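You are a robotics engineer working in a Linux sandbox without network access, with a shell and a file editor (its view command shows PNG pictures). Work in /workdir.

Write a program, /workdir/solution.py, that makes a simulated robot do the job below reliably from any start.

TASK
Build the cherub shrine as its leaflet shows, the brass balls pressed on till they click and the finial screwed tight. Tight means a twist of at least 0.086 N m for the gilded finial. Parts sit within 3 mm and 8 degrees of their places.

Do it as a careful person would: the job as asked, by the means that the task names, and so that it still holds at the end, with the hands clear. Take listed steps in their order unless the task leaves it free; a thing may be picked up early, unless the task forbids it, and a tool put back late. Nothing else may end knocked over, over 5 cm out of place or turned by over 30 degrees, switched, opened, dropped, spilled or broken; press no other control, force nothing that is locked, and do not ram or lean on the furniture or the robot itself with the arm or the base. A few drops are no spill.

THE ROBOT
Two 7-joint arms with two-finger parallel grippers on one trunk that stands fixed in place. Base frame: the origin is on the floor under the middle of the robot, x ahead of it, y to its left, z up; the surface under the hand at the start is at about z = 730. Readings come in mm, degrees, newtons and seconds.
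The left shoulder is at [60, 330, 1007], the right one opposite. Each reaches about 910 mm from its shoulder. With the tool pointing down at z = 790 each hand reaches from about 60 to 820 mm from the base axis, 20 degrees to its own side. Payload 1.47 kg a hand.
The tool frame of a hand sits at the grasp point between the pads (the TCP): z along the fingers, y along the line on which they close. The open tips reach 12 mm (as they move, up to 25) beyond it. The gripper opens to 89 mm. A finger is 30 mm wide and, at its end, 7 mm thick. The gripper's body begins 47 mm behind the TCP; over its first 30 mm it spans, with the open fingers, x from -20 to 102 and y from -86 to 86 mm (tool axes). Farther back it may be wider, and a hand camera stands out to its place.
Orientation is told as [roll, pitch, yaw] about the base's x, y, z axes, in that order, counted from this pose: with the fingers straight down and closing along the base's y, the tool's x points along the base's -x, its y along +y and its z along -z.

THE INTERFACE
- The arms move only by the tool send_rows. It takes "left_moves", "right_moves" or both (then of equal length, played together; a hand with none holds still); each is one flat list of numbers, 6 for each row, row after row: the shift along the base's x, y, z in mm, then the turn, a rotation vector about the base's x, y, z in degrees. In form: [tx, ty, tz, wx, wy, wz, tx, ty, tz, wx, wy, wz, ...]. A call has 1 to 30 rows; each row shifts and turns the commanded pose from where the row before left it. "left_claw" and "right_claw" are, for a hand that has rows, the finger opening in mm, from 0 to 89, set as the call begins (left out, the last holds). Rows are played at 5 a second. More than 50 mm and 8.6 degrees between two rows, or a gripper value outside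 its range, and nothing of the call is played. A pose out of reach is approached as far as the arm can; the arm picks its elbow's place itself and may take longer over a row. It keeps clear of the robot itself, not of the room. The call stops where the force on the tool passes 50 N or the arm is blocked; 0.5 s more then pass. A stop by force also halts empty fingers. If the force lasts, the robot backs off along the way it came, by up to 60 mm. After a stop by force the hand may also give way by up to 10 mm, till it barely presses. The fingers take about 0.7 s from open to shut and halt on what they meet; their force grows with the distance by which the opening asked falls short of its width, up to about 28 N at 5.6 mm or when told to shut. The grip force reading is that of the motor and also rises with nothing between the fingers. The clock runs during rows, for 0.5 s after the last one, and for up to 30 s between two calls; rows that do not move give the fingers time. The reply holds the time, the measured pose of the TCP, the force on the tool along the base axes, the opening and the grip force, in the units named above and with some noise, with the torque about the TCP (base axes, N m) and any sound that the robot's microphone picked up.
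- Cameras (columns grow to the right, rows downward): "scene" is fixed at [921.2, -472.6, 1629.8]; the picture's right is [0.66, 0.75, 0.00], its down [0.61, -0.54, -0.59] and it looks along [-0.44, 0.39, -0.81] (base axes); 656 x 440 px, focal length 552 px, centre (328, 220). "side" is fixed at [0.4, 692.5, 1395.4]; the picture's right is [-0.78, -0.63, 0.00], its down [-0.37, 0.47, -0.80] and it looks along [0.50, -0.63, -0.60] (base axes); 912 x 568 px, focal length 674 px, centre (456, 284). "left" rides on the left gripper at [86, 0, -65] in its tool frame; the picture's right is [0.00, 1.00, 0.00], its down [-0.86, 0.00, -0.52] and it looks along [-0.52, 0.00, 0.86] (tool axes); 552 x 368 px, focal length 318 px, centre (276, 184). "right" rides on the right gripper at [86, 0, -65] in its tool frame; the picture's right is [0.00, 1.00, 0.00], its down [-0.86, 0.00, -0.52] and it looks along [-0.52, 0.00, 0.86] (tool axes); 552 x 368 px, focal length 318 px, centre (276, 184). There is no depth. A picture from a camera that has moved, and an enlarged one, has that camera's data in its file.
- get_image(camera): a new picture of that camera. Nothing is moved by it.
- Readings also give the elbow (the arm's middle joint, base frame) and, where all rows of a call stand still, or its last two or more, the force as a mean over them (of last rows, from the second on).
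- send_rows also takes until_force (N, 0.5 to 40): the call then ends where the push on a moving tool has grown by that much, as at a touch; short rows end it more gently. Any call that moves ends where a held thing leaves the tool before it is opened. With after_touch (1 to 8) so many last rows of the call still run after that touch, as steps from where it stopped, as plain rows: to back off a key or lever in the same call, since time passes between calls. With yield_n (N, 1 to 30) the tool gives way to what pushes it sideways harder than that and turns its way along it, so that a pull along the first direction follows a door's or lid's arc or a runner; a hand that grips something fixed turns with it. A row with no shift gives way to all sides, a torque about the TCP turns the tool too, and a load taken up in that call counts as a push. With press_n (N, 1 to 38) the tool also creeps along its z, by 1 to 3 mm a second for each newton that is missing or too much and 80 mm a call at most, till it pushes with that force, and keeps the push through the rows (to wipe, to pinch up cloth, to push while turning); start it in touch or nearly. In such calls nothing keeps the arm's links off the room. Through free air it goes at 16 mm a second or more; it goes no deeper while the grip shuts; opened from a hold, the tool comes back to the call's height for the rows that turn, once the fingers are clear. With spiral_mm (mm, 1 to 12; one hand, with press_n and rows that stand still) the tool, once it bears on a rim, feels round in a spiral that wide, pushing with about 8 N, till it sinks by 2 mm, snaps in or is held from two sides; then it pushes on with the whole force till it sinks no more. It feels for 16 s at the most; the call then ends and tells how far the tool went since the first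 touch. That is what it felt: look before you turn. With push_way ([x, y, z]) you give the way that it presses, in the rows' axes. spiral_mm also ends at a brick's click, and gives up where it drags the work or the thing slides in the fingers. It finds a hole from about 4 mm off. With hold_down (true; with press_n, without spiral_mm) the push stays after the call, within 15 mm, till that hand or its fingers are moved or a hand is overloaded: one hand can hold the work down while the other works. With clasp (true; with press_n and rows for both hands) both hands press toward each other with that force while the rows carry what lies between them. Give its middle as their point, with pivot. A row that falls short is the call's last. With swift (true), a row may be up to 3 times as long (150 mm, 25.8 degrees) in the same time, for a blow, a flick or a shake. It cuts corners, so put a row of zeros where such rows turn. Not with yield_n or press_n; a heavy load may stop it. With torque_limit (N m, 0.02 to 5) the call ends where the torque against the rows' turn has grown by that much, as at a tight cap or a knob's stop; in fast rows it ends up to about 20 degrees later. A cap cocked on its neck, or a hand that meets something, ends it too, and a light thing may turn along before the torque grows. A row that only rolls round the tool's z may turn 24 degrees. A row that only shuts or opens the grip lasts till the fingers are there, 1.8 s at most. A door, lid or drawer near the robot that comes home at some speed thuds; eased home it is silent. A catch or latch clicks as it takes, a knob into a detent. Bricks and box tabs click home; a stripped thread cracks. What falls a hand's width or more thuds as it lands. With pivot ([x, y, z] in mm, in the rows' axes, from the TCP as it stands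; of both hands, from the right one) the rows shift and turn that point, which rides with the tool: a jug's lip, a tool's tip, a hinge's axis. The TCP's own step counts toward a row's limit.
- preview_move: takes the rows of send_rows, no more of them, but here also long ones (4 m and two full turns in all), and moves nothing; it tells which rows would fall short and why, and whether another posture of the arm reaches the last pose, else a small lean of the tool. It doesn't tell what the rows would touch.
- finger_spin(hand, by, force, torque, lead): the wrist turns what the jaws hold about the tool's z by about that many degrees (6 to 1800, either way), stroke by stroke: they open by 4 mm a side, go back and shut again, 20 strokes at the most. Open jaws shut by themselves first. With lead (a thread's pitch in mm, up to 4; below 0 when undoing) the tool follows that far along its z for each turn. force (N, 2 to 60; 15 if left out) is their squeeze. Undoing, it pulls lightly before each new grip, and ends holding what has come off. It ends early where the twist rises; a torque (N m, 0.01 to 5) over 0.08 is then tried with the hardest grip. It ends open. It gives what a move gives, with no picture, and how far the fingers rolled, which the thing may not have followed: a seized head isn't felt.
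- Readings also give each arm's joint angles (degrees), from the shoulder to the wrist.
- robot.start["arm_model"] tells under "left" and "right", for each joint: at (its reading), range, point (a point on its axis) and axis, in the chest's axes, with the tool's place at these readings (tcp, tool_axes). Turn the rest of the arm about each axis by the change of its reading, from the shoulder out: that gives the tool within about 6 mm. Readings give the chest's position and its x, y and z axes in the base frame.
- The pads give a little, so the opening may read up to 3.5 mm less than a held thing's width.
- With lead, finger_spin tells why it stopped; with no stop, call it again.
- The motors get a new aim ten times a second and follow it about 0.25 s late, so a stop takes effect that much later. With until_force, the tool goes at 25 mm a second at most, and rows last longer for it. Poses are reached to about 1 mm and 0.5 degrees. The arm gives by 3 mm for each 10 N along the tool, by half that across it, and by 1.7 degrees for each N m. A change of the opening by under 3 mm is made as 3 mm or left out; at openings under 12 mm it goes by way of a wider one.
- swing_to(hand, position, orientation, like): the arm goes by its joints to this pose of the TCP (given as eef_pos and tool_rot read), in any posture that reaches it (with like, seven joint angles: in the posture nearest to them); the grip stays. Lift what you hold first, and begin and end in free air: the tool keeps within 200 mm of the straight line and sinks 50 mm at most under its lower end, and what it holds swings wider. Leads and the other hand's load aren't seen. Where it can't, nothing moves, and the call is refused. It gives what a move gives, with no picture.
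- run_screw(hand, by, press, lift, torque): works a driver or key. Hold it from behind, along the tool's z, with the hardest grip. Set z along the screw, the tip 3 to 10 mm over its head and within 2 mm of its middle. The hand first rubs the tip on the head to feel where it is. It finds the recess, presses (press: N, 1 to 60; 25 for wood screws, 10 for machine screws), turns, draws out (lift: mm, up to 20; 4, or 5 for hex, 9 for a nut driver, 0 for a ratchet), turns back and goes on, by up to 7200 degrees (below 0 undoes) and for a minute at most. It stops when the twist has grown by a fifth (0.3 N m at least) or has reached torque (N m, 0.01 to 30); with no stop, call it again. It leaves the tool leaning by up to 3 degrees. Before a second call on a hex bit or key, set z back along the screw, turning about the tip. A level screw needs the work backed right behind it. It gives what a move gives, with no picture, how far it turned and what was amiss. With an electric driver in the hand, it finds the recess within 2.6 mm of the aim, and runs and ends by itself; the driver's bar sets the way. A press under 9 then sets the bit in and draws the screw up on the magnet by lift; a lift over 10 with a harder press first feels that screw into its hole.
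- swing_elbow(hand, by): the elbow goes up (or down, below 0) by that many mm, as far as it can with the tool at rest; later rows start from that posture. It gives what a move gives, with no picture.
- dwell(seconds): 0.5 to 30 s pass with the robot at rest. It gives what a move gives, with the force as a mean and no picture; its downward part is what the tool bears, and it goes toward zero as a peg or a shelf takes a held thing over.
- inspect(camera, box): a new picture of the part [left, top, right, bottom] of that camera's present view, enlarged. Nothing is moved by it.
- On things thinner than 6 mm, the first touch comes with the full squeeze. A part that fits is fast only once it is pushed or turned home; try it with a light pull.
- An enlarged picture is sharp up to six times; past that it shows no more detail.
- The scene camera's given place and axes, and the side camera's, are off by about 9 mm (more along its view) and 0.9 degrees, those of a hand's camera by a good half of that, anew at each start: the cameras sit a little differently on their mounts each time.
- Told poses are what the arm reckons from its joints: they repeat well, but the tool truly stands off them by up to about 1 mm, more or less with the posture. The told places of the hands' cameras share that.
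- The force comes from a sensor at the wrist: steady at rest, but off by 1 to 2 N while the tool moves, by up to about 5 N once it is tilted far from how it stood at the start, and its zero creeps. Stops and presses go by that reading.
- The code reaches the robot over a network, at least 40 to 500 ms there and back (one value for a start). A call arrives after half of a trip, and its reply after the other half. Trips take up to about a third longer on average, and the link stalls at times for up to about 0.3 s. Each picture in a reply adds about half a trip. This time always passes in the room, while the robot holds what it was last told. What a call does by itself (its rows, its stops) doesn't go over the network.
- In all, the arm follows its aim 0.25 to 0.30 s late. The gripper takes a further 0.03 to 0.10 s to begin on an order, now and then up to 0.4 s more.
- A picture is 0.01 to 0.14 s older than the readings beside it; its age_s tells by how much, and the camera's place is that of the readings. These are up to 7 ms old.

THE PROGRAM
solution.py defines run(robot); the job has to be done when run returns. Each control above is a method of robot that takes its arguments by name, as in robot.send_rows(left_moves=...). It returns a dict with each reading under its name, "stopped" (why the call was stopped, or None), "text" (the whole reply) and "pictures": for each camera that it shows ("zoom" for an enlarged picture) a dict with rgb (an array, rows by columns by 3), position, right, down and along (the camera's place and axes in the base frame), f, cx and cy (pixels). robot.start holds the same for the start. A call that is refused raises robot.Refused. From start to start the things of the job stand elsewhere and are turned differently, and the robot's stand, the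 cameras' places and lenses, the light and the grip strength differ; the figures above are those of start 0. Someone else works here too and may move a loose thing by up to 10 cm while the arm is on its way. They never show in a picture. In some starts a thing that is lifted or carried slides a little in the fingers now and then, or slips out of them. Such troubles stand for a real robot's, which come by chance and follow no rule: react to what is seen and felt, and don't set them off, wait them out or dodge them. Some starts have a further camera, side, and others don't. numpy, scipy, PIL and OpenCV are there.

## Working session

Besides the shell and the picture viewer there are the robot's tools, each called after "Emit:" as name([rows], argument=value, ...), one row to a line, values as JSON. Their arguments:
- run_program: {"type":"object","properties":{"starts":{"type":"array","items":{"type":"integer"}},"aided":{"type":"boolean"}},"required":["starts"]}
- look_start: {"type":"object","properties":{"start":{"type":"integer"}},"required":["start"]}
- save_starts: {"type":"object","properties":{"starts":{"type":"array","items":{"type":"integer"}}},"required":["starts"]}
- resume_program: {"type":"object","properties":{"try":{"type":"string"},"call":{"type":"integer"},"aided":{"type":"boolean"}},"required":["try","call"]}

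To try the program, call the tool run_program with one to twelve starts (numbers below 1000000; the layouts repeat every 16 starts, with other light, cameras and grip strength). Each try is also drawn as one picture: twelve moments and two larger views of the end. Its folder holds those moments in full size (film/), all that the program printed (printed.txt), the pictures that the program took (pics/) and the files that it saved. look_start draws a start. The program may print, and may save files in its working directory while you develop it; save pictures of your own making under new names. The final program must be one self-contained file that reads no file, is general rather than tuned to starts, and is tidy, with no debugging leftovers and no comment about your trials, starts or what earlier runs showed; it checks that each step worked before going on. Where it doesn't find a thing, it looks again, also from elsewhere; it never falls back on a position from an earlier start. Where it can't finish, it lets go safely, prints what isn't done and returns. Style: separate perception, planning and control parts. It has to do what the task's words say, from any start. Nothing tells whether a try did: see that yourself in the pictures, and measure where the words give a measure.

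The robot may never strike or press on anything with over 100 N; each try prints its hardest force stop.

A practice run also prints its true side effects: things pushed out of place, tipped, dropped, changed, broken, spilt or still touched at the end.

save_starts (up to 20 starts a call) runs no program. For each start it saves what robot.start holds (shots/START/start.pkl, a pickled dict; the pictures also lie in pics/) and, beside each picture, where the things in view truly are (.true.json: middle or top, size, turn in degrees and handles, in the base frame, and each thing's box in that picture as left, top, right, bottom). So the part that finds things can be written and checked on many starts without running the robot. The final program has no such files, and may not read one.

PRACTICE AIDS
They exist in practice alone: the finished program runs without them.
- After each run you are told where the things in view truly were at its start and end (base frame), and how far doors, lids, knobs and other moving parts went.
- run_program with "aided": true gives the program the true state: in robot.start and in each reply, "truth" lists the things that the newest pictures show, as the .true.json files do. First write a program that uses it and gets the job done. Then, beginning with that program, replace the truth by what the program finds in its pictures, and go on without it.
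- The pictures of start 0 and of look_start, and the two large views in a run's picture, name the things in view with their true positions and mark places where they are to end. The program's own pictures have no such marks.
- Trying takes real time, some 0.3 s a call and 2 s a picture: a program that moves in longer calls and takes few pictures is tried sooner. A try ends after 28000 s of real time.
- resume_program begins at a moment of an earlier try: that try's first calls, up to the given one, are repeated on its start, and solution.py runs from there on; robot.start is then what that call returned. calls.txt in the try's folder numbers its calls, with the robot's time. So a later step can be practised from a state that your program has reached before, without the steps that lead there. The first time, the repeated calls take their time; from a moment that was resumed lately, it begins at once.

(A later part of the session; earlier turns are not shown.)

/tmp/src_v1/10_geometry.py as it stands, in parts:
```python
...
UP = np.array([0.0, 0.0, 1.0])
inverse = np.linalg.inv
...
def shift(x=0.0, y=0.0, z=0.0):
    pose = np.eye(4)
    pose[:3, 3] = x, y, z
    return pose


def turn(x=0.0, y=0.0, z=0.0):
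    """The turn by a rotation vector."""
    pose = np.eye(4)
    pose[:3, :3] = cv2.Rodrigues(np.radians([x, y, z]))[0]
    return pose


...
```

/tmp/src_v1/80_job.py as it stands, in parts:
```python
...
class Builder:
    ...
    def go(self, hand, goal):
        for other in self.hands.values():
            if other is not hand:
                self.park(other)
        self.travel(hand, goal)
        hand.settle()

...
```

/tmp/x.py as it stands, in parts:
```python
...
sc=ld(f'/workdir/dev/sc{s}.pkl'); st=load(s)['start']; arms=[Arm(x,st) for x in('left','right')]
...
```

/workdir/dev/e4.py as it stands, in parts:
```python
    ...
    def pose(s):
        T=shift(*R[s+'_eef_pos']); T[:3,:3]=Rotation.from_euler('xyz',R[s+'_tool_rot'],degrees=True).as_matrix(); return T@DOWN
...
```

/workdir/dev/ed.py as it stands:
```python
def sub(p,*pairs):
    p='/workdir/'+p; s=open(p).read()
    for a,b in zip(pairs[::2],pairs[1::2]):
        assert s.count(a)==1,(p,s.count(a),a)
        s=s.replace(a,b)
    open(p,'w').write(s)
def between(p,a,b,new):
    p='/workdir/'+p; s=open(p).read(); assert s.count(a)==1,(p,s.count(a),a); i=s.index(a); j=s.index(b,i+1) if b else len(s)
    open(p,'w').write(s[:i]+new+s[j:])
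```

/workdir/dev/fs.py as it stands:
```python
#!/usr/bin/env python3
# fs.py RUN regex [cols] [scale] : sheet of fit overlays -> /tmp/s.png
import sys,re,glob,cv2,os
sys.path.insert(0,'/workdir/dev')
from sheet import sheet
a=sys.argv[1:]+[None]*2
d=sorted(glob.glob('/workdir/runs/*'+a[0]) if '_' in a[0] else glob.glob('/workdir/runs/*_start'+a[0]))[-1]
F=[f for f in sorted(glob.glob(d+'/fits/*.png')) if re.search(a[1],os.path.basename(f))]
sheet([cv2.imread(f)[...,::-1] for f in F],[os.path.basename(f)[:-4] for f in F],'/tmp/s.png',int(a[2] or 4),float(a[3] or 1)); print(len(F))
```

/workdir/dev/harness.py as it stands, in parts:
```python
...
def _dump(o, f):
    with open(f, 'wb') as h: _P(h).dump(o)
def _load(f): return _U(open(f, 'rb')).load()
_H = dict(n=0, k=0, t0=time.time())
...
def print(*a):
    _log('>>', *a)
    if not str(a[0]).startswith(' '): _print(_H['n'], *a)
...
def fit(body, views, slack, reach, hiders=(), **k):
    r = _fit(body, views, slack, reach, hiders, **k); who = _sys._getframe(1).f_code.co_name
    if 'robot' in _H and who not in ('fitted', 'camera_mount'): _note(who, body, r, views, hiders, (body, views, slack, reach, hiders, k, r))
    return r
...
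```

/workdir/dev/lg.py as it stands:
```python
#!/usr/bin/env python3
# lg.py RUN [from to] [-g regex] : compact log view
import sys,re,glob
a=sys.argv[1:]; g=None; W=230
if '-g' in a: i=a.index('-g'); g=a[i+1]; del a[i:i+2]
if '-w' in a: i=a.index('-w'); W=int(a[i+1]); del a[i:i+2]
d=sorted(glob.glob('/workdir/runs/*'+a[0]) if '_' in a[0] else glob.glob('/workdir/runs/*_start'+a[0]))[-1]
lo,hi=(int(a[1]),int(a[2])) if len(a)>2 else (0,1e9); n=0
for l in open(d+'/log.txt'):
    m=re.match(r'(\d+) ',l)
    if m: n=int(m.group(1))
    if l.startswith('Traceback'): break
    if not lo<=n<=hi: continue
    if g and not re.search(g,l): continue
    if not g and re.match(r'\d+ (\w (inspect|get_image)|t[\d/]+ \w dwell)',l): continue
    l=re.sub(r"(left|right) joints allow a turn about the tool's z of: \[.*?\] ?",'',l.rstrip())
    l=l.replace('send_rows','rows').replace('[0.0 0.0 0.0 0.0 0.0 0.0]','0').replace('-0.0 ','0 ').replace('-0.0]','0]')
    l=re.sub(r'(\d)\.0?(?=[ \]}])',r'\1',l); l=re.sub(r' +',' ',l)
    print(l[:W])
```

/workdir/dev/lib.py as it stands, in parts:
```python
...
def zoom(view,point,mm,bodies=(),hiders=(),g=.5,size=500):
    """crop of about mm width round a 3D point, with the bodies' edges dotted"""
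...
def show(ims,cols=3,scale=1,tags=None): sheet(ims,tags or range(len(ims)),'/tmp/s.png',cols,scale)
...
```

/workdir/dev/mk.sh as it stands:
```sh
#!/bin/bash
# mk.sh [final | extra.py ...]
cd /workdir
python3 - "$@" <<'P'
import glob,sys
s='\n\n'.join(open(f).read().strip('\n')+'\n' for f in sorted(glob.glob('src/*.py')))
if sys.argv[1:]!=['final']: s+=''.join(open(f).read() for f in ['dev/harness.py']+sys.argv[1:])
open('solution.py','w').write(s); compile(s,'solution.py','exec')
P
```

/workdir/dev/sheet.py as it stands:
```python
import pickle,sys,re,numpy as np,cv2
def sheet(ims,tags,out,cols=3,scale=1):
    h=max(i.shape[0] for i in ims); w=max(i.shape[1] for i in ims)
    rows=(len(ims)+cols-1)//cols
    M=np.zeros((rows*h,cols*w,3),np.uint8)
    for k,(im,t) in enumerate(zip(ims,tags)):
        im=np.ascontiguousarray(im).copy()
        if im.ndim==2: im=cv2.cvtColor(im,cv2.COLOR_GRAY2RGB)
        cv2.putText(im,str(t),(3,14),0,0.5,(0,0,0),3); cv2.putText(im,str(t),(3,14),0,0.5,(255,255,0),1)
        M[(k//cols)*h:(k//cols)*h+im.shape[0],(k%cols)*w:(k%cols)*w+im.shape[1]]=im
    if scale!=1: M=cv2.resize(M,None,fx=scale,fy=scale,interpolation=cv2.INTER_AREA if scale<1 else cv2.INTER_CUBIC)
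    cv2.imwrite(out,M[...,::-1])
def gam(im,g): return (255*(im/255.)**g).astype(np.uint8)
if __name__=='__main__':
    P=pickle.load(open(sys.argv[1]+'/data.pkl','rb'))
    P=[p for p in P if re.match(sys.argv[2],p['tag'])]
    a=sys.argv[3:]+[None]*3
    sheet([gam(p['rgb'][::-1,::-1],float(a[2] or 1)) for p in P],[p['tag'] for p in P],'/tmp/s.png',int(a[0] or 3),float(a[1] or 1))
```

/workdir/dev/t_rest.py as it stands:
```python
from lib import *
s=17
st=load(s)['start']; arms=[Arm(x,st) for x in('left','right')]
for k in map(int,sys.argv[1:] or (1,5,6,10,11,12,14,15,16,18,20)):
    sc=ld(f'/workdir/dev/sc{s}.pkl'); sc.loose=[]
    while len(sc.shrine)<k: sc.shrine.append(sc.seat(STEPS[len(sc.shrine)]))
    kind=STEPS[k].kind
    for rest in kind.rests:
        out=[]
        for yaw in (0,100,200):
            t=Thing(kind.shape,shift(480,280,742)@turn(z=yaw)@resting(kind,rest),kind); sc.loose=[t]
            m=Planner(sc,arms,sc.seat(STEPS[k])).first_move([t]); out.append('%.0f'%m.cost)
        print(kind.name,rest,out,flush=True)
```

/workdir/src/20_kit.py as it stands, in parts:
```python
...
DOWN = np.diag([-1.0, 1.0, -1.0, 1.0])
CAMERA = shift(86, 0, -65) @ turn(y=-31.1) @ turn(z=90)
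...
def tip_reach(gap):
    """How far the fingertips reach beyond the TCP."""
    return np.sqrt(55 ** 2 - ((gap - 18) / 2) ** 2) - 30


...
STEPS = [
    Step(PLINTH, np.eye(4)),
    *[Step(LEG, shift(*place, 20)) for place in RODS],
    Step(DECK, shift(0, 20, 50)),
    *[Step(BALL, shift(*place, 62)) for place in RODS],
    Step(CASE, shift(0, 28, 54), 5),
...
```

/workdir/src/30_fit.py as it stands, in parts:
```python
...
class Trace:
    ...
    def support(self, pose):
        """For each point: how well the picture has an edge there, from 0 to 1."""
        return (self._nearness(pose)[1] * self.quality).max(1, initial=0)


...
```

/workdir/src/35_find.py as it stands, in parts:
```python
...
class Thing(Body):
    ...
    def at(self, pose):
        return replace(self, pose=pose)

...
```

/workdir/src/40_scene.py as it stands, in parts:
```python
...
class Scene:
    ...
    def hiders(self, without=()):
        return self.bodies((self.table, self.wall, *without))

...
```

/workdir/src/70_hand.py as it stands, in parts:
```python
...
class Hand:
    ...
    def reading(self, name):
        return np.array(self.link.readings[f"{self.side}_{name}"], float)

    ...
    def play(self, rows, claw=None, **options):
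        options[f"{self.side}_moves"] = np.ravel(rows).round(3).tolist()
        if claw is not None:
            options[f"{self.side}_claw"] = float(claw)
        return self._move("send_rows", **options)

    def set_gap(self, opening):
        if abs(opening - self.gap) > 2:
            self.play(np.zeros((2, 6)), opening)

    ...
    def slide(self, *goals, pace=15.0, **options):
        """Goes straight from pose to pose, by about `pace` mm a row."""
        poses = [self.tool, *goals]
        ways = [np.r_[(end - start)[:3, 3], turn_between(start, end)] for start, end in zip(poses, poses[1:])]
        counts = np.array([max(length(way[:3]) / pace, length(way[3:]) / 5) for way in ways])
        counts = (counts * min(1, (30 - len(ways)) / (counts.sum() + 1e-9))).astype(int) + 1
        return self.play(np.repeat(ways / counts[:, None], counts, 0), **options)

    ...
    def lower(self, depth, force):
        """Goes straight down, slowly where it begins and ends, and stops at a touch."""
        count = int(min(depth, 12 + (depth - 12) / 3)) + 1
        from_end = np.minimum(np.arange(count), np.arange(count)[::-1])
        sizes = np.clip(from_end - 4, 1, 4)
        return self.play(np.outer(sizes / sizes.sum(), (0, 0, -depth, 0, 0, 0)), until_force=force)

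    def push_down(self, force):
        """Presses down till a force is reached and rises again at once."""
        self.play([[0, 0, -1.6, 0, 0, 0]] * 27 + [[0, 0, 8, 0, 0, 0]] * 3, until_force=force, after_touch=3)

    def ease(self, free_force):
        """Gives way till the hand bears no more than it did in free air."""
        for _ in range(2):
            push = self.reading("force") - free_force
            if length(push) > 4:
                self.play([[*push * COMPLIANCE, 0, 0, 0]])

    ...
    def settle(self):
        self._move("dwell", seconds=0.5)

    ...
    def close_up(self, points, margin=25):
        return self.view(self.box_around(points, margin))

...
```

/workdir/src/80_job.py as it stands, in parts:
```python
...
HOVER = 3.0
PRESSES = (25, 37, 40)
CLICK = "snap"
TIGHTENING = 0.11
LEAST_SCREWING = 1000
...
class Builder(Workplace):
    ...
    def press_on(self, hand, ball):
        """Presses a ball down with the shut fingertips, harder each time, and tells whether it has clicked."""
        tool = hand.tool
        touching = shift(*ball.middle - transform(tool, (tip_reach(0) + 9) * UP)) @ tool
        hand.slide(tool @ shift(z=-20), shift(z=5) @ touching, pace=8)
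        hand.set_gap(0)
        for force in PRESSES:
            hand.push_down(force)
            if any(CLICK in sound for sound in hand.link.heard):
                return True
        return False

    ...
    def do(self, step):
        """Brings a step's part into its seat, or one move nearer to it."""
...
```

```bash
cd /workdir; python3 dev/lg.py 010_start1 200 216 -w 150 | grep -v FIT;  python3 dev/lg.py 010_start1 233 243 -w 150| grep -v FIT; python3 dev/lg.py 010_start8 -g 'pressed|peck ball' -w 150;python3 dev/lg.py 010_start1 -g 'pressed|peck ball' -w 150; python3 dev/fs.py 014_start1 'examine' 4
```

```text
CK 200 insert ball
201 t307/498 l rows {moves: 2x[0.7 1.3 -6.6 0.1 0.4 -0.1]} -> [575.5 121.8 841.1] [0.2 -1.6 149.6] F[0 -0.7 0.3] g18.9
202 t310/511 l rows {until_force: 7 moves: 12x[0 0 -11.7 0 0 0]} -> [575.9 121.8 833.8] [0.2 -1.6 149.6] F[0.1 -1.6 1.9] g18.9 T[0.07 -0.04 -0.01] sto
>> peck ball 0 [-0.43 -0.29 -2.95 -0.17 -0.42 0.4 ]
203 t311/517 l rows {moves: 2x[0 0 -3 0 0 0]} -> [576 121.9 833.7] [0.2 -1.3 149.6] F[-0.9 -1.4 5.5] g18.9
204 t312/524 l rows {moves: 2x[0 0 -3 0 0 0]} -> [576.2 121.7 833.6] [0.2 -1.3 149.6] F[-3.7 -0.4 10.9] g18.9
205 t314/532 l rows {moves: 2x[0 0 -3 0 0 0]} -> [576.3 121.6 833.4] [0.2 -1.3 149.6] F[-6.4 0.7 15.9] g18.9
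206 t315/540 l rows {moves: 2x[0 0 -3 0 0 0]} -> [577 121.2 832.1] [0.1 -1.2 149.6] F[-5.7 1.1 17.4] g18.9
207 t316/550 l rows {moves: 2x[0 0 -3 0 0 0]} -> [577.4 121 830.3] [0.2 -1 149.6] F[-4.9 -0.1 18.9] g18.9
208 t317/566 l rows {moves: 2x[0 0 -3 0 0 0]} -> [577.5 120.9 830.2] [0.2 -1 149.6] F[-8.2 1.4 23.4] g18.9
209 t318/580 l rows {moves: 2x[0 0 -3 0 0 0]} -> [577.7 120.9 830.1] [0.2 -0.9 149.5] F[-10.9 2.6 28.6] g18.9
210 t320/592 l rows {moves: 2x[0 0 -3 0 0 0]} -> [578.1 120.7 830] [0.2 -0.7 149.6] F[-12.2 3.9 33] g18.9
211 t321/604 l rows {moves: 2x[0 0 -2.6 0 0 0]} -> [578.4 120.6 829.9] [0.3 -0.5 149.5] F[-14 3.7 37.6] g18.9
212 t322/615 l rows {moves: 2x[0 0 -1.3 0 0 0]} -> [578.8 120.6 830.1] [0.3 -0.5 149.5] F[-14.7 3.9 39.5] g18.9
>> pressed [] 37.2
213 t323/625 l rows {moves: 1x[-2.2 0.7 10.9 0 0 0]} -> [578.8 120.5 830.2] [0.1 -0.4 149.6] F[-1.2 -1 20.1] g18.9
214 t324/634 l rows {moves: 1x[-0.2 -0.1 5.5 0 0 0]} -> [578.1 121.2 830.1] [0.1 -0.5 149.6] F[3.8 -2.7 10.2] g18.9
215 t326/651 l rows {moves: 2x0 claw: 30} -> [578 121.2 830.2] [0.1 -0.5 149.7] F[0 -0.7 0.8] g29.4
216 t328/653 l rows {moves: 6x[0.6 -0.2 70 0 0 0]} -> [573.7 122.5 891.5] [0.2 -1.5 149.7] F[-0.2 -0.7 0.3] g29.4
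233 t352/697 l rows {moves: 1x[0.4 0.2 -5.7 0 -0.1 0.4]} -> [574.5 -19.1 841.9] [0.2 -1.7 15.1] F[0 -0.2 0.7] g18.9
234 t355/712 l rows {until_force: 7 moves: 13x[0 0 -12.9 0 0 0]} -> [575.1 -19.1 832.7] [0.2 -1.7 15.2] F[-1.9 1.3 5.6] g18.9
>> peck ball 0 [-0.55 0.18 -2.25 -0.03 -0.08 -0.2 ]
235 t356/721 l rows {moves: 2x[0 0 -3 0 0 0]} -> [575.2 -19.1 832.6] [0.2 -1.7 15.2] F[-4.1 2.7 10] g18.9
236 t358/730 l rows {moves: 2x[0 0 -3 0 0 0]} -> [575.3 -19.1 832.4] [-0.1 -2.1 15.3] F[-3.9 2.7 13.7] g18.9
237 t359/737 l rows {moves: 2x[0 0 -3 0 0 0]} -> [575.6 -19.2 831.9] [-0.2 -2.1 15.3] F[-5.1 3.8 16.8] g18.9
238 t360/753 l rows {moves: 2x[0 0 -3 0 0 0]} -> [575.8 -19.2 830.5] [0 -2 15.3] F[-8 6 20] g18.9 heard: snap
>> pressed ['snap'] 19.7
239 t361/767 l rows {moves: 1x[-1.2 1 5.5 0 0 0]} -> [575.8 -19.2 830.5] [-0.1 -2.1 15.3] F[0.5 0.4 10.7] g18.9
240 t362/780 l rows {moves: 1x[0 0.1 2.9 0 0 0]} -> [575.7 -19.2 830.5] [-0.1 -2.1 15.3] F[2.7 -1.6 5.8] g18.9
241 t364/799 l rows {moves: 2x0 claw: 30} -> [575.7 -19.2 830.5] [-0.1 -2 15.3] F[-0.1 -0.5 0.8] g29.4
242 t366/801 l rows {moves: 6x[-2.4 -0.5 70 0 0 0]} -> [571.2 -18.4 895] [0 -2 15.3] F[0 -0.8 0.4] g29.4
CK 243 do ball
MOVE left ball [337, 46, 751] up1 s0.83 -> [517 122 813] cost 0 w 19 lean 0 0.0
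>> peck ball 0 [ 0.1 -0.34 -5.92 0.15 0.45 -0 ]
>> peck ball 1 [-0.7 -0.04 -2.52 -0.24 0.14 -0.01]
>> pressed ['snap'] 16.7
>> peck ball 0 [ 0.19 0.23 -2.61 0.2 0.17 0 ]
>> pressed ['snap'] 14.1
>> peck ball 0 [ 0.36 0.41 -2.78 -0.22 0.37 0.2 ]
>> pressed [] 40.6
>> peck ball 0 [-0.7 -0.5 -2.68 -0.03 -0.15 -0.1 ]
>> pressed [] 39.800000000000004
>> peck ball 0 [-0.43 -0.29 -2.95 -0.17 -0.42 0.4 ]
>> pressed [] 37.2
>> peck ball 0 [-0.55 0.18 -2.25 -0.03 -0.08 -0.2 ]
>> pressed ['snap'] 19.7
>> peck ball 0 [-0.64 0.1 -2.73 0.24 0.18 0.09]
>> pressed ['snap'] 33.699999999999996
>> peck ball 0 [-0.74 0.09 -3.22 0.04 0.3 0 ]
>> pressed [] 39.4
4
```

```bash
cd /workdir; cat > dev/x1.py <<'E'

def _resume(robot):
    b, step = _load('/workdir/runs/010_start1/ck/0305_do.pkl'); b.faults = []; sc = b.scene
    for a in b.hands: a.refused = []
    h = [h for h in b.hands.values() if h.side == 'left'][0]; h.settle(); out = []
    def look():
        vs = []
        for yaw in (-60, 0, 60):
            cam = shift(*sc.shrine[5].middle) @ turn(z=yaw) @ turn(y=-68) @ turn(z=90) @ DOWN @ shift(z=-260)
            t = min((cam @ turn(z=r) @ inverse(CAMERA) for r in (0, 180)), key=lambda t: t[2, 2]); b.go(h, t)
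            vs.append(h.close_up(sc.shrine[5].corners, 20))
        for k in (5, 6, 7, 8, 9):
            r = fit(sc.shrine[k], vs, [2, 2, 3, 1, 1, 1], 3, sc.hiders([sc.shrine[k]])); print(k, r.support.round(2), (r.pose - sc.shrine[k].pose)[:3, 3])
        out.append(vs); _dump((out, sc), 'v.pkl')
    look()
    ball = sc.shrine[6]
    b.go(h, shift(*ball.middle + 70 * UP) @ turn(z=150) @ DOWN); h.set_gap(0)
    h.slide(shift(*ball.middle + 42 * UP) @ turn(z=150) @ DOWN)
    h.lower(10, 3)
    for i in range(9):
        r = h.play([[0, 0, -2.7, 0, 0, 0]]); print(r['left_eef_pos'], r['left_force'], r.get('heard'), r['stopped'])
        if r['left_force'][2] > 41: break
    h.play([[0, 0, 20, 0, 0, 0]] * 4)
    look()
E
dev/mk.sh dev/x1.py
```

```text
(no output)
```

Emit:
resume_program(try="010_start1", call=305)

```text
start 1: the program ran to its end; ended at 509 s after 35 calls; force stops 0; side effects: none; picture: runs/015_start1/film.png
truly, at the start (base frame, mm): black plinth middle [525.0, 50.0, 777.0], turned -90.0 degrees; turned leg middle [539.0, 387.0, 757.0], turned -4.0 degrees; turned leg middle [440.0, 404.0, 757.0], turned -154.0 degrees; turned leg middle [372.0, 104.0, 757.0], turned -66.0 degrees; turned leg middle [573.0, 212.0, 757.0], turned -30.0 degrees; black deck middle [446.0, 289.0, 757.0], turned 10.0 degrees; gilded timer case middle [634.0, 394.0, 816.0], turned 62.0 degrees; cherub panel middle [617.0, -250.0, 807.0], turned -90.0 degrees; resin wing middle [610.0, -122.0, 775.0], turned -90.0 degrees; candle cup middle [611.0, -346.0, 742.0], turned 98.0 degrees; little candle middle [346.0, -170.0, 766.0], turned -177.0 degrees; resin wing middle [540.0, -122.0, 775.0], turned -90.0 degrees; candle cup middle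 [391.0, -1.0, 753.0], turned 172.0 degrees; little candle middle [466.0, -137.0, 766.0], turned 149.0 degrees; halo cog middle [632.0, 161.0, 748.0], turned 159.0 degrees; oval medallion middle [540.0, -240.0, 764.0], turned -90.0 degrees
truly, at the end (base frame, mm): black plinth middle [530.0, 52.0, 777.0], turned -91.0 degrees; turned leg middle [519.0, -18.0, 777.0], turned -125.0 degrees; turned leg middle [579.0, -19.0, 777.0], turned -125.0 degrees; turned leg middle [581.0, 121.0, 777.0], turned 84.0 degrees; turned leg middle [521.0, 122.0, 777.0], turned 165.0 degrees; black deck middle [550.0, 52.0, 807.0], turned -91.0 degrees; gilded timer case middle [634.0, 394.0, 816.0], turned 62.0 degrees; cherub panel middle [617.0, -250.0, 807.0], turned -90.0 degrees; resin wing middle [611.0, -122.0, 775.0], turned -90.0 degrees; candle cup middle [611.0, -346.0, 742.0], turned 98.0 degrees; little candle middle [347.0, -170.0, 766.0], turned -177.0 degrees; resin wing middle [541.0, -122.0, 775.0], turned -90.0 degrees; candle cup middle [391.0, -1.0, 753.0], turned 172.0 degrees; little candle middle [467.0, -137.0, 766.0], turned 149.0 degrees; halo cog middle [632.0, 161.0, 748.0], turned 159.0 degrees; oval medallion middle [541.0, -240.0, 764.0], turned -90.0 degrees
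11 5 0.64 [-1.15  1.75  1.06]
11 6 0.71 [-2.26  0.48  3.24]
11 7 0.66 [-1.22  0.71  1.51]
11 8 0.67 [-1.6   1.14  3.52]
11 9 0.64 [-0.58  0.01  2.74]
17 [581.6, 120.6, 849.5] [-1.5, 0.0, 6.2] None None
18 [581.5, 120.5, 849.4] [-1.7, 0.4, 8.4] None None
19 [581.8, 120.5, 849.7] [-3.7, 1.3, 13.7] None None
20 [582.3, 120.0, 849.6] [-5.1, 1.8, 17.8] None None
21 [583.4, 119.0, 849.0] [-5.3, 1.3, 20.6] None None
22 [583.7, 119.2, 848.9] [-7.3, 1.7, 23.7] None None
23 [583.8, 119.2, 848.9] [-8.3, 2.4, 28.4] None None
24 [583.9, 119.2, 848.8] [-10.4, 3.6, 33.2] None None
25 [584.2, 119.1, 848.7] [-12.2, 4.3, 36.3] None None
35 5 0.64 [-0.53  1.56  0.95]
35 6 0.63 [-1.41  0.15  2.9 ]
35 7 0.61 [-0.72  0.56  1.46]
35 8 0.67 [-0.7   1.16  3.43]
35 9 0.61 [-0.03  0.09  2.63]
calls 35 robot s 508.7 real 88 cpu 1
```

```bash
cd /workdir; cat > /tmp/x.py <<'E'
from lib import *
out,sc=ld('/workdir/runs/015_start1/v.pkl')
show([zoom(v,sc.shrine[k].middle-4*UP,42,size=380,g=.6)[::-1,::-1].copy() for v in out[0] for k in (6,7,8,9)],4)
E
cd dev; python3 - < /tmp/x.py
```

```text
(no output)
```

View /tmp/s.png

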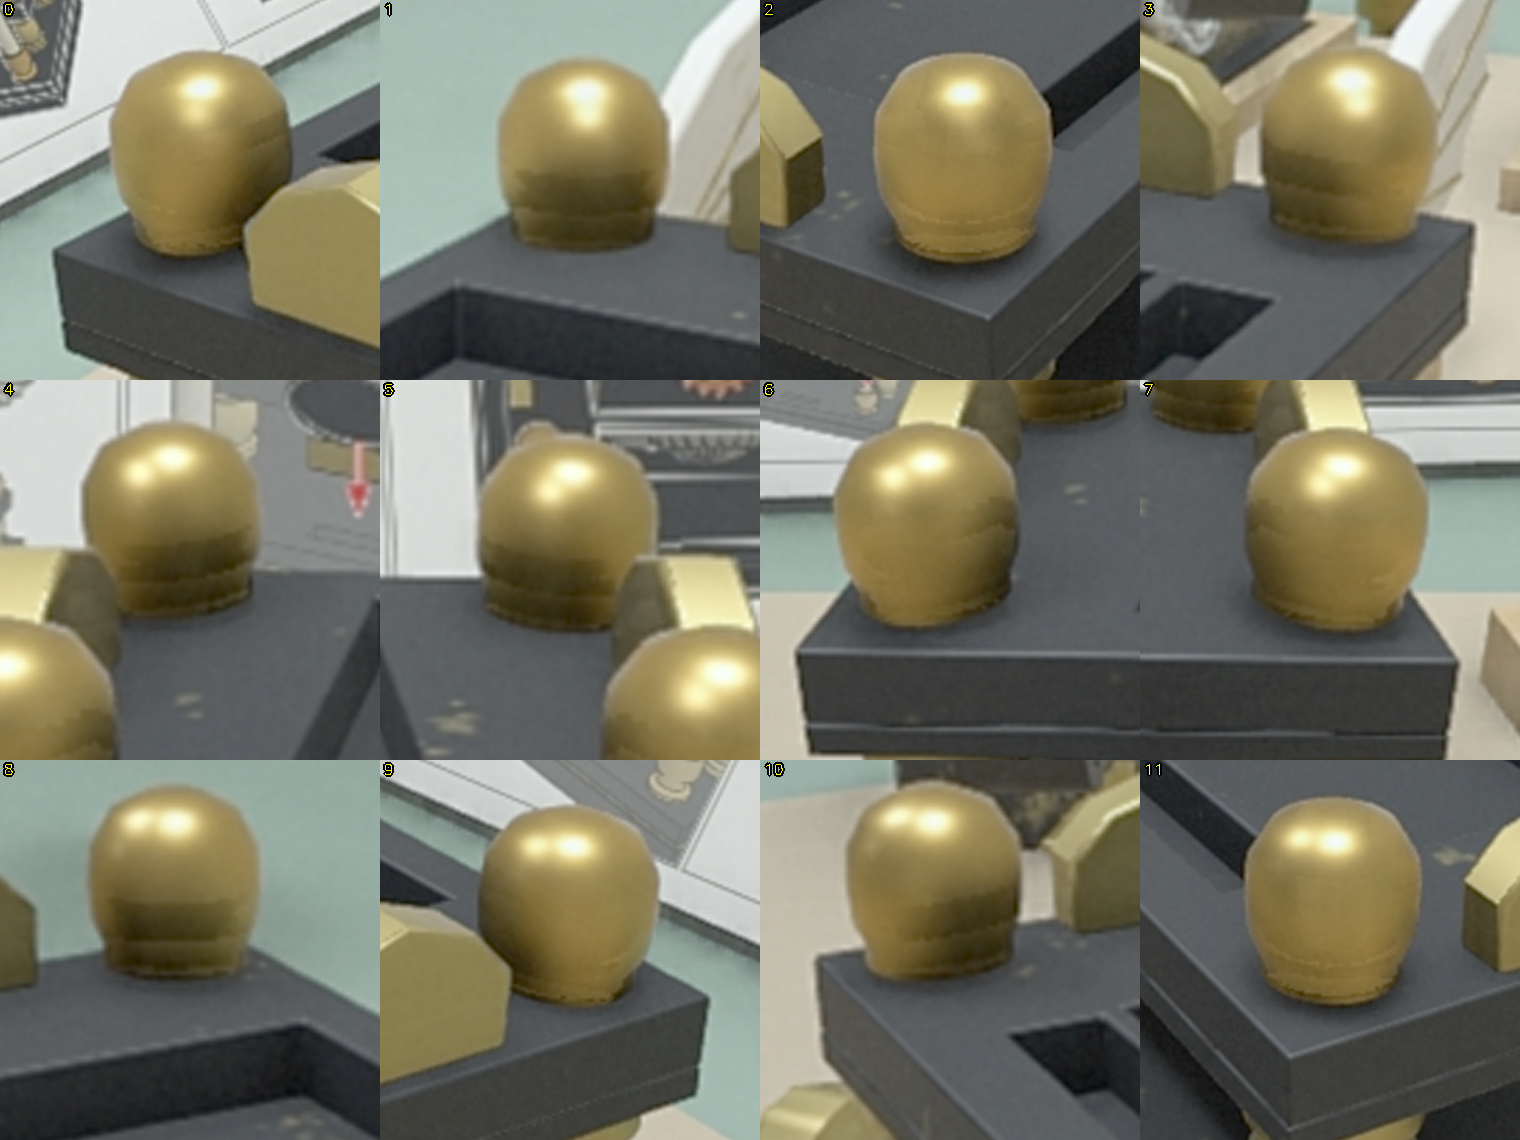

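```bash
cd /workdir; python3 dev/lg.py 010_start1 259 270 -w 150 | grep -v FIT; cat > dev/x1.py <<'E'

def _resume(robot):
    b, step = _load('/workdir/runs/010_start1/ck/0305_do.pkl'); b.faults = []; sc = b.scene
    for a in b.hands: a.refused = []
    h = [h for h in b.hands.values() if h.side == 'left'][0]; h.settle(); out = []; B = {}
    def look():
        vs = []
        for yaw in (-60, 0, 60):
            cam = shift(*sc.shrine[5].middle) @ turn(z=yaw) @ turn(y=-68) @ turn(z=90) @ DOWN @ shift(z=-260)
            t = min((cam @ turn(z=r) @ inverse(CAMERA) for r in (0, 180)), key=lambda t: t[2, 2]); b.go(h, t)
            vs.append(h.close_up(sc.shrine[5].corners, 20))
        for k in (5, 6, 7, 8, 9):
            r = fit(sc.shrine[k], vs, [2, 2, 3, 1, 1, 1], 3, sc.hiders([sc.shrine[k]])); B[k] = sc.shrine[k].at(r.pose)
        print([(B[k].pose[2, 3] - B[5].pose[2, 3] - 12).round(2) for k in (6, 7, 8, 9)])
    look()
    def above(k):
        b.go(h, shift(*B[k].middle + 70 * UP) @ turn(z=150) @ DOWN); h.set_gap(0)
        h.slide(shift(*B[k].middle + 40 * UP) @ turn(z=150) @ DOWN); h.lower(10, 2)
    def rep(r): print(r['left_eef_pos'], r['left_force'], r.get('heard'), r['stopped'])
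    above(6)
    for i in range(10):
        f = h.reading('force'); r = h.play([[-.7 + f[0] * .3, .25 + f[1] * .3, -2.7, 0, 0, 0]]); rep(r)
        if r['left_force'][2] > 38 or r.get('heard'): break
    h.play([[0, 0, 20, 0, 0, 0]] * 4)
    above(9)
    for f in (15, 25, 38):
        try: r = h.play(np.zeros((8, 6)), press_n=f, yield_n=1.5); rep(r)
        except Setback as e: print(e); break
        if r.get('heard'): break
    h.play([[0, 0, 20, 0, 0, 0]] * 4)
    above(8)
    for f in (15, 25, 38):
        r = h.play(np.zeros((8, 6)), press_n=f); rep(r)
        if r.get('heard'): break
    h.play([[0, 0, 20, 0, 0, 0]] * 4)
    look()
E
dev/mk.sh dev/x1.py
```

```text
259 t394/856 l rows {until_force: 7 moves: 12x[0 0 -11.8 0 0 0]} -> [517.8 121.8 833.3] [0.3 -1.4 -165.1] F[-0.5 -0.6 1.9] g18.9 T[0.09 -0.03 0] stopp
>> peck ball 0 [-0.64 0.1 -2.73 0.24 0.18 0.09]
260 t395/864 l rows {moves: 2x[0 0 -3 0 0 0]} -> [517.8 121.9 833.2] [0.4 -1.2 -165.1] F[-1.6 -0.6 5.9] g18.9
261 t396/872 l rows {moves: 2x[0 0 -3 0 0 0]} -> [517.9 121.8 833] [0.4 -1.2 -165.1] F[-4.3 0.4 11.8] g18.9
262 t397/880 l rows {moves: 2x[0 0 -3 0 0 0]} -> [518.1 121.8 832.5] [0.4 -1.2 -165.1] F[-6.4 1.5 16.8] g18.9
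263 t398/888 l rows {moves: 2x[0 0 -3 0 0 0]} -> [518.7 121.7 830.2] [0.3 -1.3 -165.1] F[-5.1 1.8 17.3] g18.9
264 t400/903 l rows {moves: 2x[0 0 -3 0 0 0]} -> [518.8 121.7 830.2] [0.3 -1.3 -165.1] F[-8.4 3.3 23.1] g18.3
265 t401/918 l rows {moves: 2x[0 0 -3 0 0 0]} -> [518.9 121.6 830.1] [0.3 -1.2 -165.1] F[-11.3 4.4 28.4] g18.3
266 t402/933 l rows {moves: 2x[0 0 -3 0 0 0]} -> [519 121.5 829.9] [0.3 -0.9 -165.1] F[-14.6 6 34.3] g18.3 heard: snap
>> pressed ['snap'] 33.699999999999996
267 t403/944 l rows {moves: 1x[-2.2 1 9.4 0 0 0]} -> [519 121.6 829.9] [0.4 -0.8 -165.1] F[0 -0.7 13.8] g18.3
268 t404/953 l rows {moves: 1x[0 0 3.7 0 0 0]} -> [518.3 121.9 830.4] [0.4 -1.1 -165] F[1.7 -1.6 8.2] g18.3 heard: pop
269 t406/960 l rows {moves: 2x0 claw: 30} -> [518.2 121.9 830.5] [0.4 -1.1 -165] F[-0.1 -0.5 0.9] g29.4
270 t408/962 l rows {moves: 6x[1.2 0.8 70 0 0 0]} -> [516 124.3 894.7] [-0.1 -1.7 -165] F[0 -0.5 1.1] g29.4
```

Emit:
resume_program(try="010_start1", call=305)

```text
start 1: the program ran to its end; ended at 537 s after 48 calls; force stops 0; side effects: none; picture: runs/016_start1/film.png
truly, at the start (base frame, mm): black plinth middle [525.0, 50.0, 777.0], turned -90.0 degrees; turned leg middle [539.0, 387.0, 757.0], turned -4.0 degrees; turned leg middle [440.0, 404.0, 757.0], turned -154.0 degrees; turned leg middle [372.0, 104.0, 757.0], turned -66.0 degrees; turned leg middle [573.0, 212.0, 757.0], turned -30.0 degrees; black deck middle [446.0, 289.0, 757.0], turned 10.0 degrees; gilded timer case middle [634.0, 394.0, 816.0], turned 62.0 degrees; cherub panel middle [617.0, -250.0, 807.0], turned -90.0 degrees; resin wing middle [610.0, -122.0, 775.0], turned -90.0 degrees; candle cup middle [611.0, -346.0, 742.0], turned 98.0 degrees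; little candle middle [346.0, -170.0, 766.0], turned -177.0 degrees; resin wing middle [540.0, -122.0, 775.0], turned -90.0 degrees; candle cup middle [391.0, -1.0, 753.0], turned 172.0 degrees; little candle middle [466.0, -137.0, 766.0], turned 149.0 degrees; halo cog middle [632.0, 161.0, 748.0], turned 159.0 degrees; oval medallion middle [540.0, -240.0, 764.0], turned -90.0 degrees
truly, at the end (base frame, mm): black plinth middle [529.0, 51.0, 777.0], turned -91.0 degrees; turned leg middle [519.0, -18.0, 777.0], turned -125.0 degrees; turned leg middle [579.0, -19.0, 777.0], turned -125.0 degrees; turned leg middle [580.0, 121.0, 777.0], turned 84.0 degrees; turned leg middle [521.0, 122.0, 777.0], turned 165.0 degrees; black deck middle [549.0, 52.0, 807.0], turned -91.0 degrees; gilded timer case middle [634.0, 394.0, 816.0], turned 62.0 degrees; cherub panel middle [617.0, -250.0, 807.0], turned -90.0 degrees; resin wing middle [611.0, -122.0, 775.0], turned -90.0 degrees; candle cup middle [611.0, -346.0, 742.0], turned 98.0 degrees; little candle middle [347.0, -170.0, 766.0], turned -177.0 degrees; resin wing middle [541.0, -122.0, 775.0], turned -90.0 degrees; candle cup middle [392.0, -1.0, 753.0], turned 172.0 degrees; little candle middle [467.0, -137.0, 766.0], turned 149.0 degrees; halo cog middle [632.0, 161.0, 748.0], turned 159.0 degrees; oval medallion middle [541.0, -240.0, 764.0], turned -90.0 degrees
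11 [np.float64(2.21), np.float64(0.45), np.float64(2.49), np.float64(1.68)]
17 [579.0, 121.2, 849.7] [0.2, -0.4, 5.9] None None
18 [579.1, 121.2, 849.6] [-0.8, 0.1, 8.6] None None
19 [579.1, 121.1, 849.5] [-0.6, 0.2, 12.3] None None
20 [578.9, 121.2, 849.4] [0.6, -0.1, 14.5] None None
21 [579.1, 121.1, 849.3] [-0.9, 0.2, 19.2] None None
22 [578.9, 121.2, 849.3] [-1.3, 0.6, 23.1] None None
23 [579.0, 121.6, 848.3] [-2.2, 1.5, 26.1] snap None
29 [517.7, -18.1, 849.5] [-0.5, 0.9, 14.2] None None
30 [517.5, -17.8, 848.3] [-2.3, 1.9, 25.1] snap None
36 [520.1, 121.4, 848.8] [-4.2, 1.1, 15.7] None None
37 [520.4, 121.3, 848.8] [-8.2, 3.1, 24.7] None None
38 [520.9, 121.2, 848.5] [-13.2, 5.4, 38.5] None None
48 [np.float64(0.29), np.float64(0.56), np.float64(2.5), np.float64(0.52)]
calls 48 robot s 536.9 real 169 cpu 1
```

```bash
cd /workdir; cat > /tmp/x.py <<'E'
from ed import *
between('src/70_hand.py','    def push_down(','    def ease(','''    def push_down(self, force):
        """Presses straight down, giving way to the sides, and rises again."""
        self.play(np.zeros((10, 6)), press_n=force, push_way=[0, 0, -1], yield_n=1.5)
        self.play([[0, 0, 2, 0, 0, 0]] * 2)

''')
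sub('src/80_job.py','''PRESSES = (25, 37, 40)
CLICK = "snap"
''','''PRESSES = (27, 38, 38, 38)
''','shift(z=5) @ touching','shift(z=3) @ touching','''            if any(CLICK in sound for sound in hand.link.heard):
''','''            sounds = " ".join(hand.link.heard)
            if sounds.rfind("snap") > sounds.rfind("pop"):
''','(tip_reach(0) + 9) * UP','(tip_reach(0) + 10) * UP')
E
cd dev; python3 - < /tmp/x.py; cd ..; cat > dev/x1.py <<'E'

def _resume(robot):
    b, step = _load('/workdir/runs/010_start1/ck/0184_do.pkl'); b.faults = []
    for a in b.hands: a.refused = []
    for i in range(2): b.do(STEPS[len(b.scene.shrine)])
    h = [h for h in b.hands.values() if h.side == _H['side']][0]
    h.set_gap(30); r = robot.finger_spin(hand=h.side, by=10); print([k for k in r if not k.startswith(('left', 'right'))], r['stopped'])
E
dev/mk.sh dev/x1.py
```

```text
(no output)
```

Emit:
resume_program(try="010_start1", call=184)

```text
start 1: the program ran to its end; ended at 365 s after 51 calls; force stops 0; side effects: none; picture: runs/017_start1/film.png
truly, at the start (base frame, mm): black plinth middle [525.0, 50.0, 777.0], turned -90.0 degrees; turned leg middle [539.0, 387.0, 757.0], turned -4.0 degrees; turned leg middle [440.0, 404.0, 757.0], turned -154.0 degrees; turned leg middle [372.0, 104.0, 757.0], turned -66.0 degrees; turned leg middle [573.0, 212.0, 757.0], turned -30.0 degrees; black deck middle [446.0, 289.0, 757.0], turned 10.0 degrees; gilded timer case middle [634.0, 394.0, 816.0], turned 62.0 degrees; cherub panel middle [617.0, -250.0, 807.0], turned -90.0 degrees; resin wing middle [610.0, -122.0, 775.0], turned -90.0 degrees; candle cup middle [611.0, -346.0, 742.0], turned 98.0 degrees; little candle middle [346.0, -170.0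, 766.0], turned -177.0 degrees; resin wing middle [540.0, -122.0, 775.0], turned -90.0 degrees; candle cup middle [391.0, -1.0, 753.0], turned 172.0 degrees; little candle middle [466.0, -137.0, 766.0], turned 149.0 degrees; halo cog middle [632.0, 161.0, 748.0], turned 159.0 degrees; oval medallion middle [540.0, -240.0, 764.0], turned -90.0 degrees
truly, at the end (base frame, mm): black plinth middle [526.0, 51.0, 777.0], turned -90.0 degrees; turned leg middle [516.0, -19.0, 777.0], turned -124.0 degrees; turned leg middle [576.0, -19.0, 777.0], turned -124.0 degrees; turned leg middle [577.0, 121.0, 777.0], turned 84.0 degrees; turned leg middle [517.0, 121.0, 777.0], turned 165.0 degrees; black deck middle [546.0, 52.0, 807.0], turned -91.0 degrees; gilded timer case middle [634.0, 394.0, 816.0], turned 62.0 degrees; cherub panel middle [617.0, -250.0, 807.0], turned -90.0 degrees; resin wing middle [610.0, -122.0, 775.0], turned -90.0 degrees; candle cup middle [611.0, -346.0, 742.0], turned 98.0 degrees; little candle middle [346.0, -170.0, 766.0], turned -177.0 degrees; resin wing middle [540.0, -122.0, 775.0], turned -90.0 degrees; candle cup middle [391.0, -1.0, 753.0], turned 172.0 degrees; little candle middle [466.0, -137.0, 766.0], turned 149.0 degrees; halo cog middle [632.0, 161.0, 748.0], turned 159.0 degrees; oval medallion middle [540.0, -240.0, 764.0], turned -90.0 degrees
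51 ['stopped', 'text', 'time_s', 'chest position', 'chest axes', 'fingers rolled', 'strokes', 'pictures'] the jaws are shut, and hold nothing
calls 51 robot s 364.8 real 188 cpu 3
```

```bash
cd /workdir; python3 dev/lg.py 1 12 75 -w 200 | grep -v 'FIT\|swing'
```

```text
14 t304/34 l rows {moves: 3x[-0.1 -0.6 -20.2 1 1.5 0.1]} -> [575.6 121.2 848] [0.1 -1.7 149.9] F[-0.1 -0.6 0.3] g18.9
CK 16 insert ball
17 t307/39 l rows {moves: 2x[-0.1 0.1 -6.2 0.3 0.1 0.1]} -> [575.3 121.5 842.2] [-0.2 -2.1 149.9] F[0.1 -0.5 0.4] g18.9
18 t310/52 l rows {until_force: 7 moves: 13x[0 0 -12.5 0 0 0]} -> [576.3 121.2 833.9] [-0.2 -2.1 149.9] F[-0.5 -0.1 1.9] g18.9 T[0.06 -0.01 -0.01] stopped in row 13 (left hand): TOUCH
>> peck ball 0 [-0.76 0.06 -2.69 -0.23 -0.17 0.11]
19 t312/57 l rows {moves: 2x0 claw: 30} -> [575.8 121.8 833.8] [-0.2 -2.1 150.4] F[0 -0.3 0.8] g29.4
20 t313/58 l rows {moves: 4x[1 -0.9 19.5 0 0 0]} -> [576.6 120.9 853] [-0.2 -2.1 150.4] F[0 -0.4 0.5] g29.4
21 t315/60 l rows {moves: 2x0 claw: 0} -> [576.6 120.9 852.9] [-0.2 -2.1 150.4] F[-0.2 -0.5 0.6] g0.0
22 t317/73 l rows {press_n: 27 push_way: [0 0 -1] yield_n: 1.5 moves: 10x0} -> [577.7 120.3 848.2] [-0.3 -1.3 150.5] F[-1.6 0.6 26.4] g0 T[0.08 0.1 0] heard: snap
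23 t319/80 l rows {moves: 2x[0 0 4 0 0 0]} -> [576.9 120.4 848.4] [-0.2 -1.7 150.5] F[-0.2 -1.2 20.8] g0.0
24 t321/85 l rows {moves: 6x[1.7 -1.2 70 0 0 0]} -> [573 122.1 903.7] [-0.1 -2.9 150.5] F[-0.3 -0.6 0.8] g0.0
CK 24 do ball
MOVE left ball [364, -239, 751] up1 s0.86 -> [574 -18 813] cost 0 w 19 lean 0 0.0
27 t326/91 l rows {moves: 2x0 claw: 30} -> [364 -238.7 838.5] [-0.1 0 120.1] F[0 -0.5 0.6] g30.1
29 t328/92 l rows {moves: 2x[0.5 -2.1 -20.1 0 0.1 -0.1]} -> [364.7 -240.6 818.5] [-0.1 0 120.1] F[-0.1 -0.9 1.1] g30.1
30 t331/96 l rows {until_force: 6 moves: 15x[-0.2 -0.2 -50.1 0 0.1 -0.1]} -> [364.7 -240.8 768] [0.4 -0.1 119.6] F[0.1 -0.5 0.7] g30.1
31 t333/100 l rows {moves: 2x0 claw: 0} -> [364.7 -240.7 768.2] [0.4 -0.1 119.6] F[0 -0.7 1] g18.9
32 t335/105 l rows {moves: 7x[0 0 44 0 0 0]} -> [364.6 -240.7 812.7] [0.4 -0.1 119.6] F[0.1 -0.6 0.3] g18.9
CK 32 seat ball
38 t343/118 l rows {moves: 3x[0.5 -1.1 -21.4 0.6 -1.7 -0.1]} -> [574.7 -19.5 846.8] [0.2 -1.9 15.1] F[-0.1 -0.3 0.5] g18.9
CK 40 insert ball
41 t346/122 l rows {moves: 1x[-0.4 0.6 -5.9 -0.1 0.1 -0.1]} -> [574.1 -18.4 841.7] [0.2 -1.8 15.1] F[0 -0.3 0.5] g18.9
42 t349/132 l rows {until_force: 7 moves: 13x[0 0 -13 0 0 0]} -> [574.6 -19 832.5] [0.2 -1.9 15.1] F[-1.5 0.6 5.4] g18.9
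>> peck ball 0 [-0.3 -0.01 -2.27 -0.12 0.09 -0.1 ]
43 t350/138 l rows {moves: 1x[-0.2 0.2 1.4 0 0 0]} -> [574.1 -18.8 832.5] [0.1 -2 15.1] F[0.8 -0.5 3.4] g18.9
44 t352/150 l rows {moves: 2x0 claw: 30} -> [573.8 -18.7 830.4] [0.2 -1.7 14.9] F[-0.2 -0.5 1.3] g29.4
45 t353/158 l rows {moves: 4x[-0.1 -0.3 22.5 0 0 0]} -> [573.7 -18.7 852.9] [0.1 -1.7 14.9] F[0.1 -0.5 0.6] g29.4
46 t355/159 l rows {moves: 2x0 claw: 0} -> [573.7 -18.8 852.9] [0.1 -1.8 14.9] F[-0.1 -0.6 0.7] g0.0
47 t358/173 l rows {press_n: 27 push_way: [0 0 -1] yield_n: 1.5 moves: 10x0} -> [574.6 -19.3 848.2] [-0.5 -2.1 15] F[-3.8 1.6 27.1] g0 T[0.23 0.16 0.01] heard: snap
48 t359/179 l rows {moves: 2x[0 0 4 0 0 0]} -> [574.4 -19.3 848.3] [-0.3 -2.4 15] F[1.9 -1.5 20] g0.0
49 t361/185 l rows {moves: 6x[-2.9 -0.4 69.9 0 0 0]} -> [565.5 -16.1 901] [0.7 -1.4 15] F[0.1 -0.3 0.2] g0.0
50 t362/186 l rows {moves: 2x0 claw: 30} -> [565.6 -16.1 901.2] [0.7 -1.4 15] F[0.1 -0.9 0.7] g30.1
51 t365/188 l finger_spin {by: 10} -> [565.6 -16.1 901.1] [0.7 -1.4 15] F[0.1 -0.7 0.9] g0 T[0.1 0.03 -0.01] fingers rolled: 0 strokes: 0 stopped: the jaws are shut, and hold nothing
>> ['stopped', 'text', 'time_s', 'chest position', 'chest axes', 'fingers rolled', 'strokes', 'pictures'] the jaws are shut, and hold nothing
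```

```bash
cd /workdir; cat > /tmp/x.py <<'E'
from ed import *
between('src/70_hand.py','    def push_down(','    def ease(','''    def push_down(self, force):
        """Presses down and eases off again, giving way to the sides so that the push stays straight."""
        for push in (force, 1):
            self.play(np.zeros((8, 6)), press_n=push, push_way=[0, 0, -1], yield_n=1.5)

''')
E
cd dev; python3 - < /tmp/x.py; cd ..; dev/mk.sh
```

```text
(no output)
```

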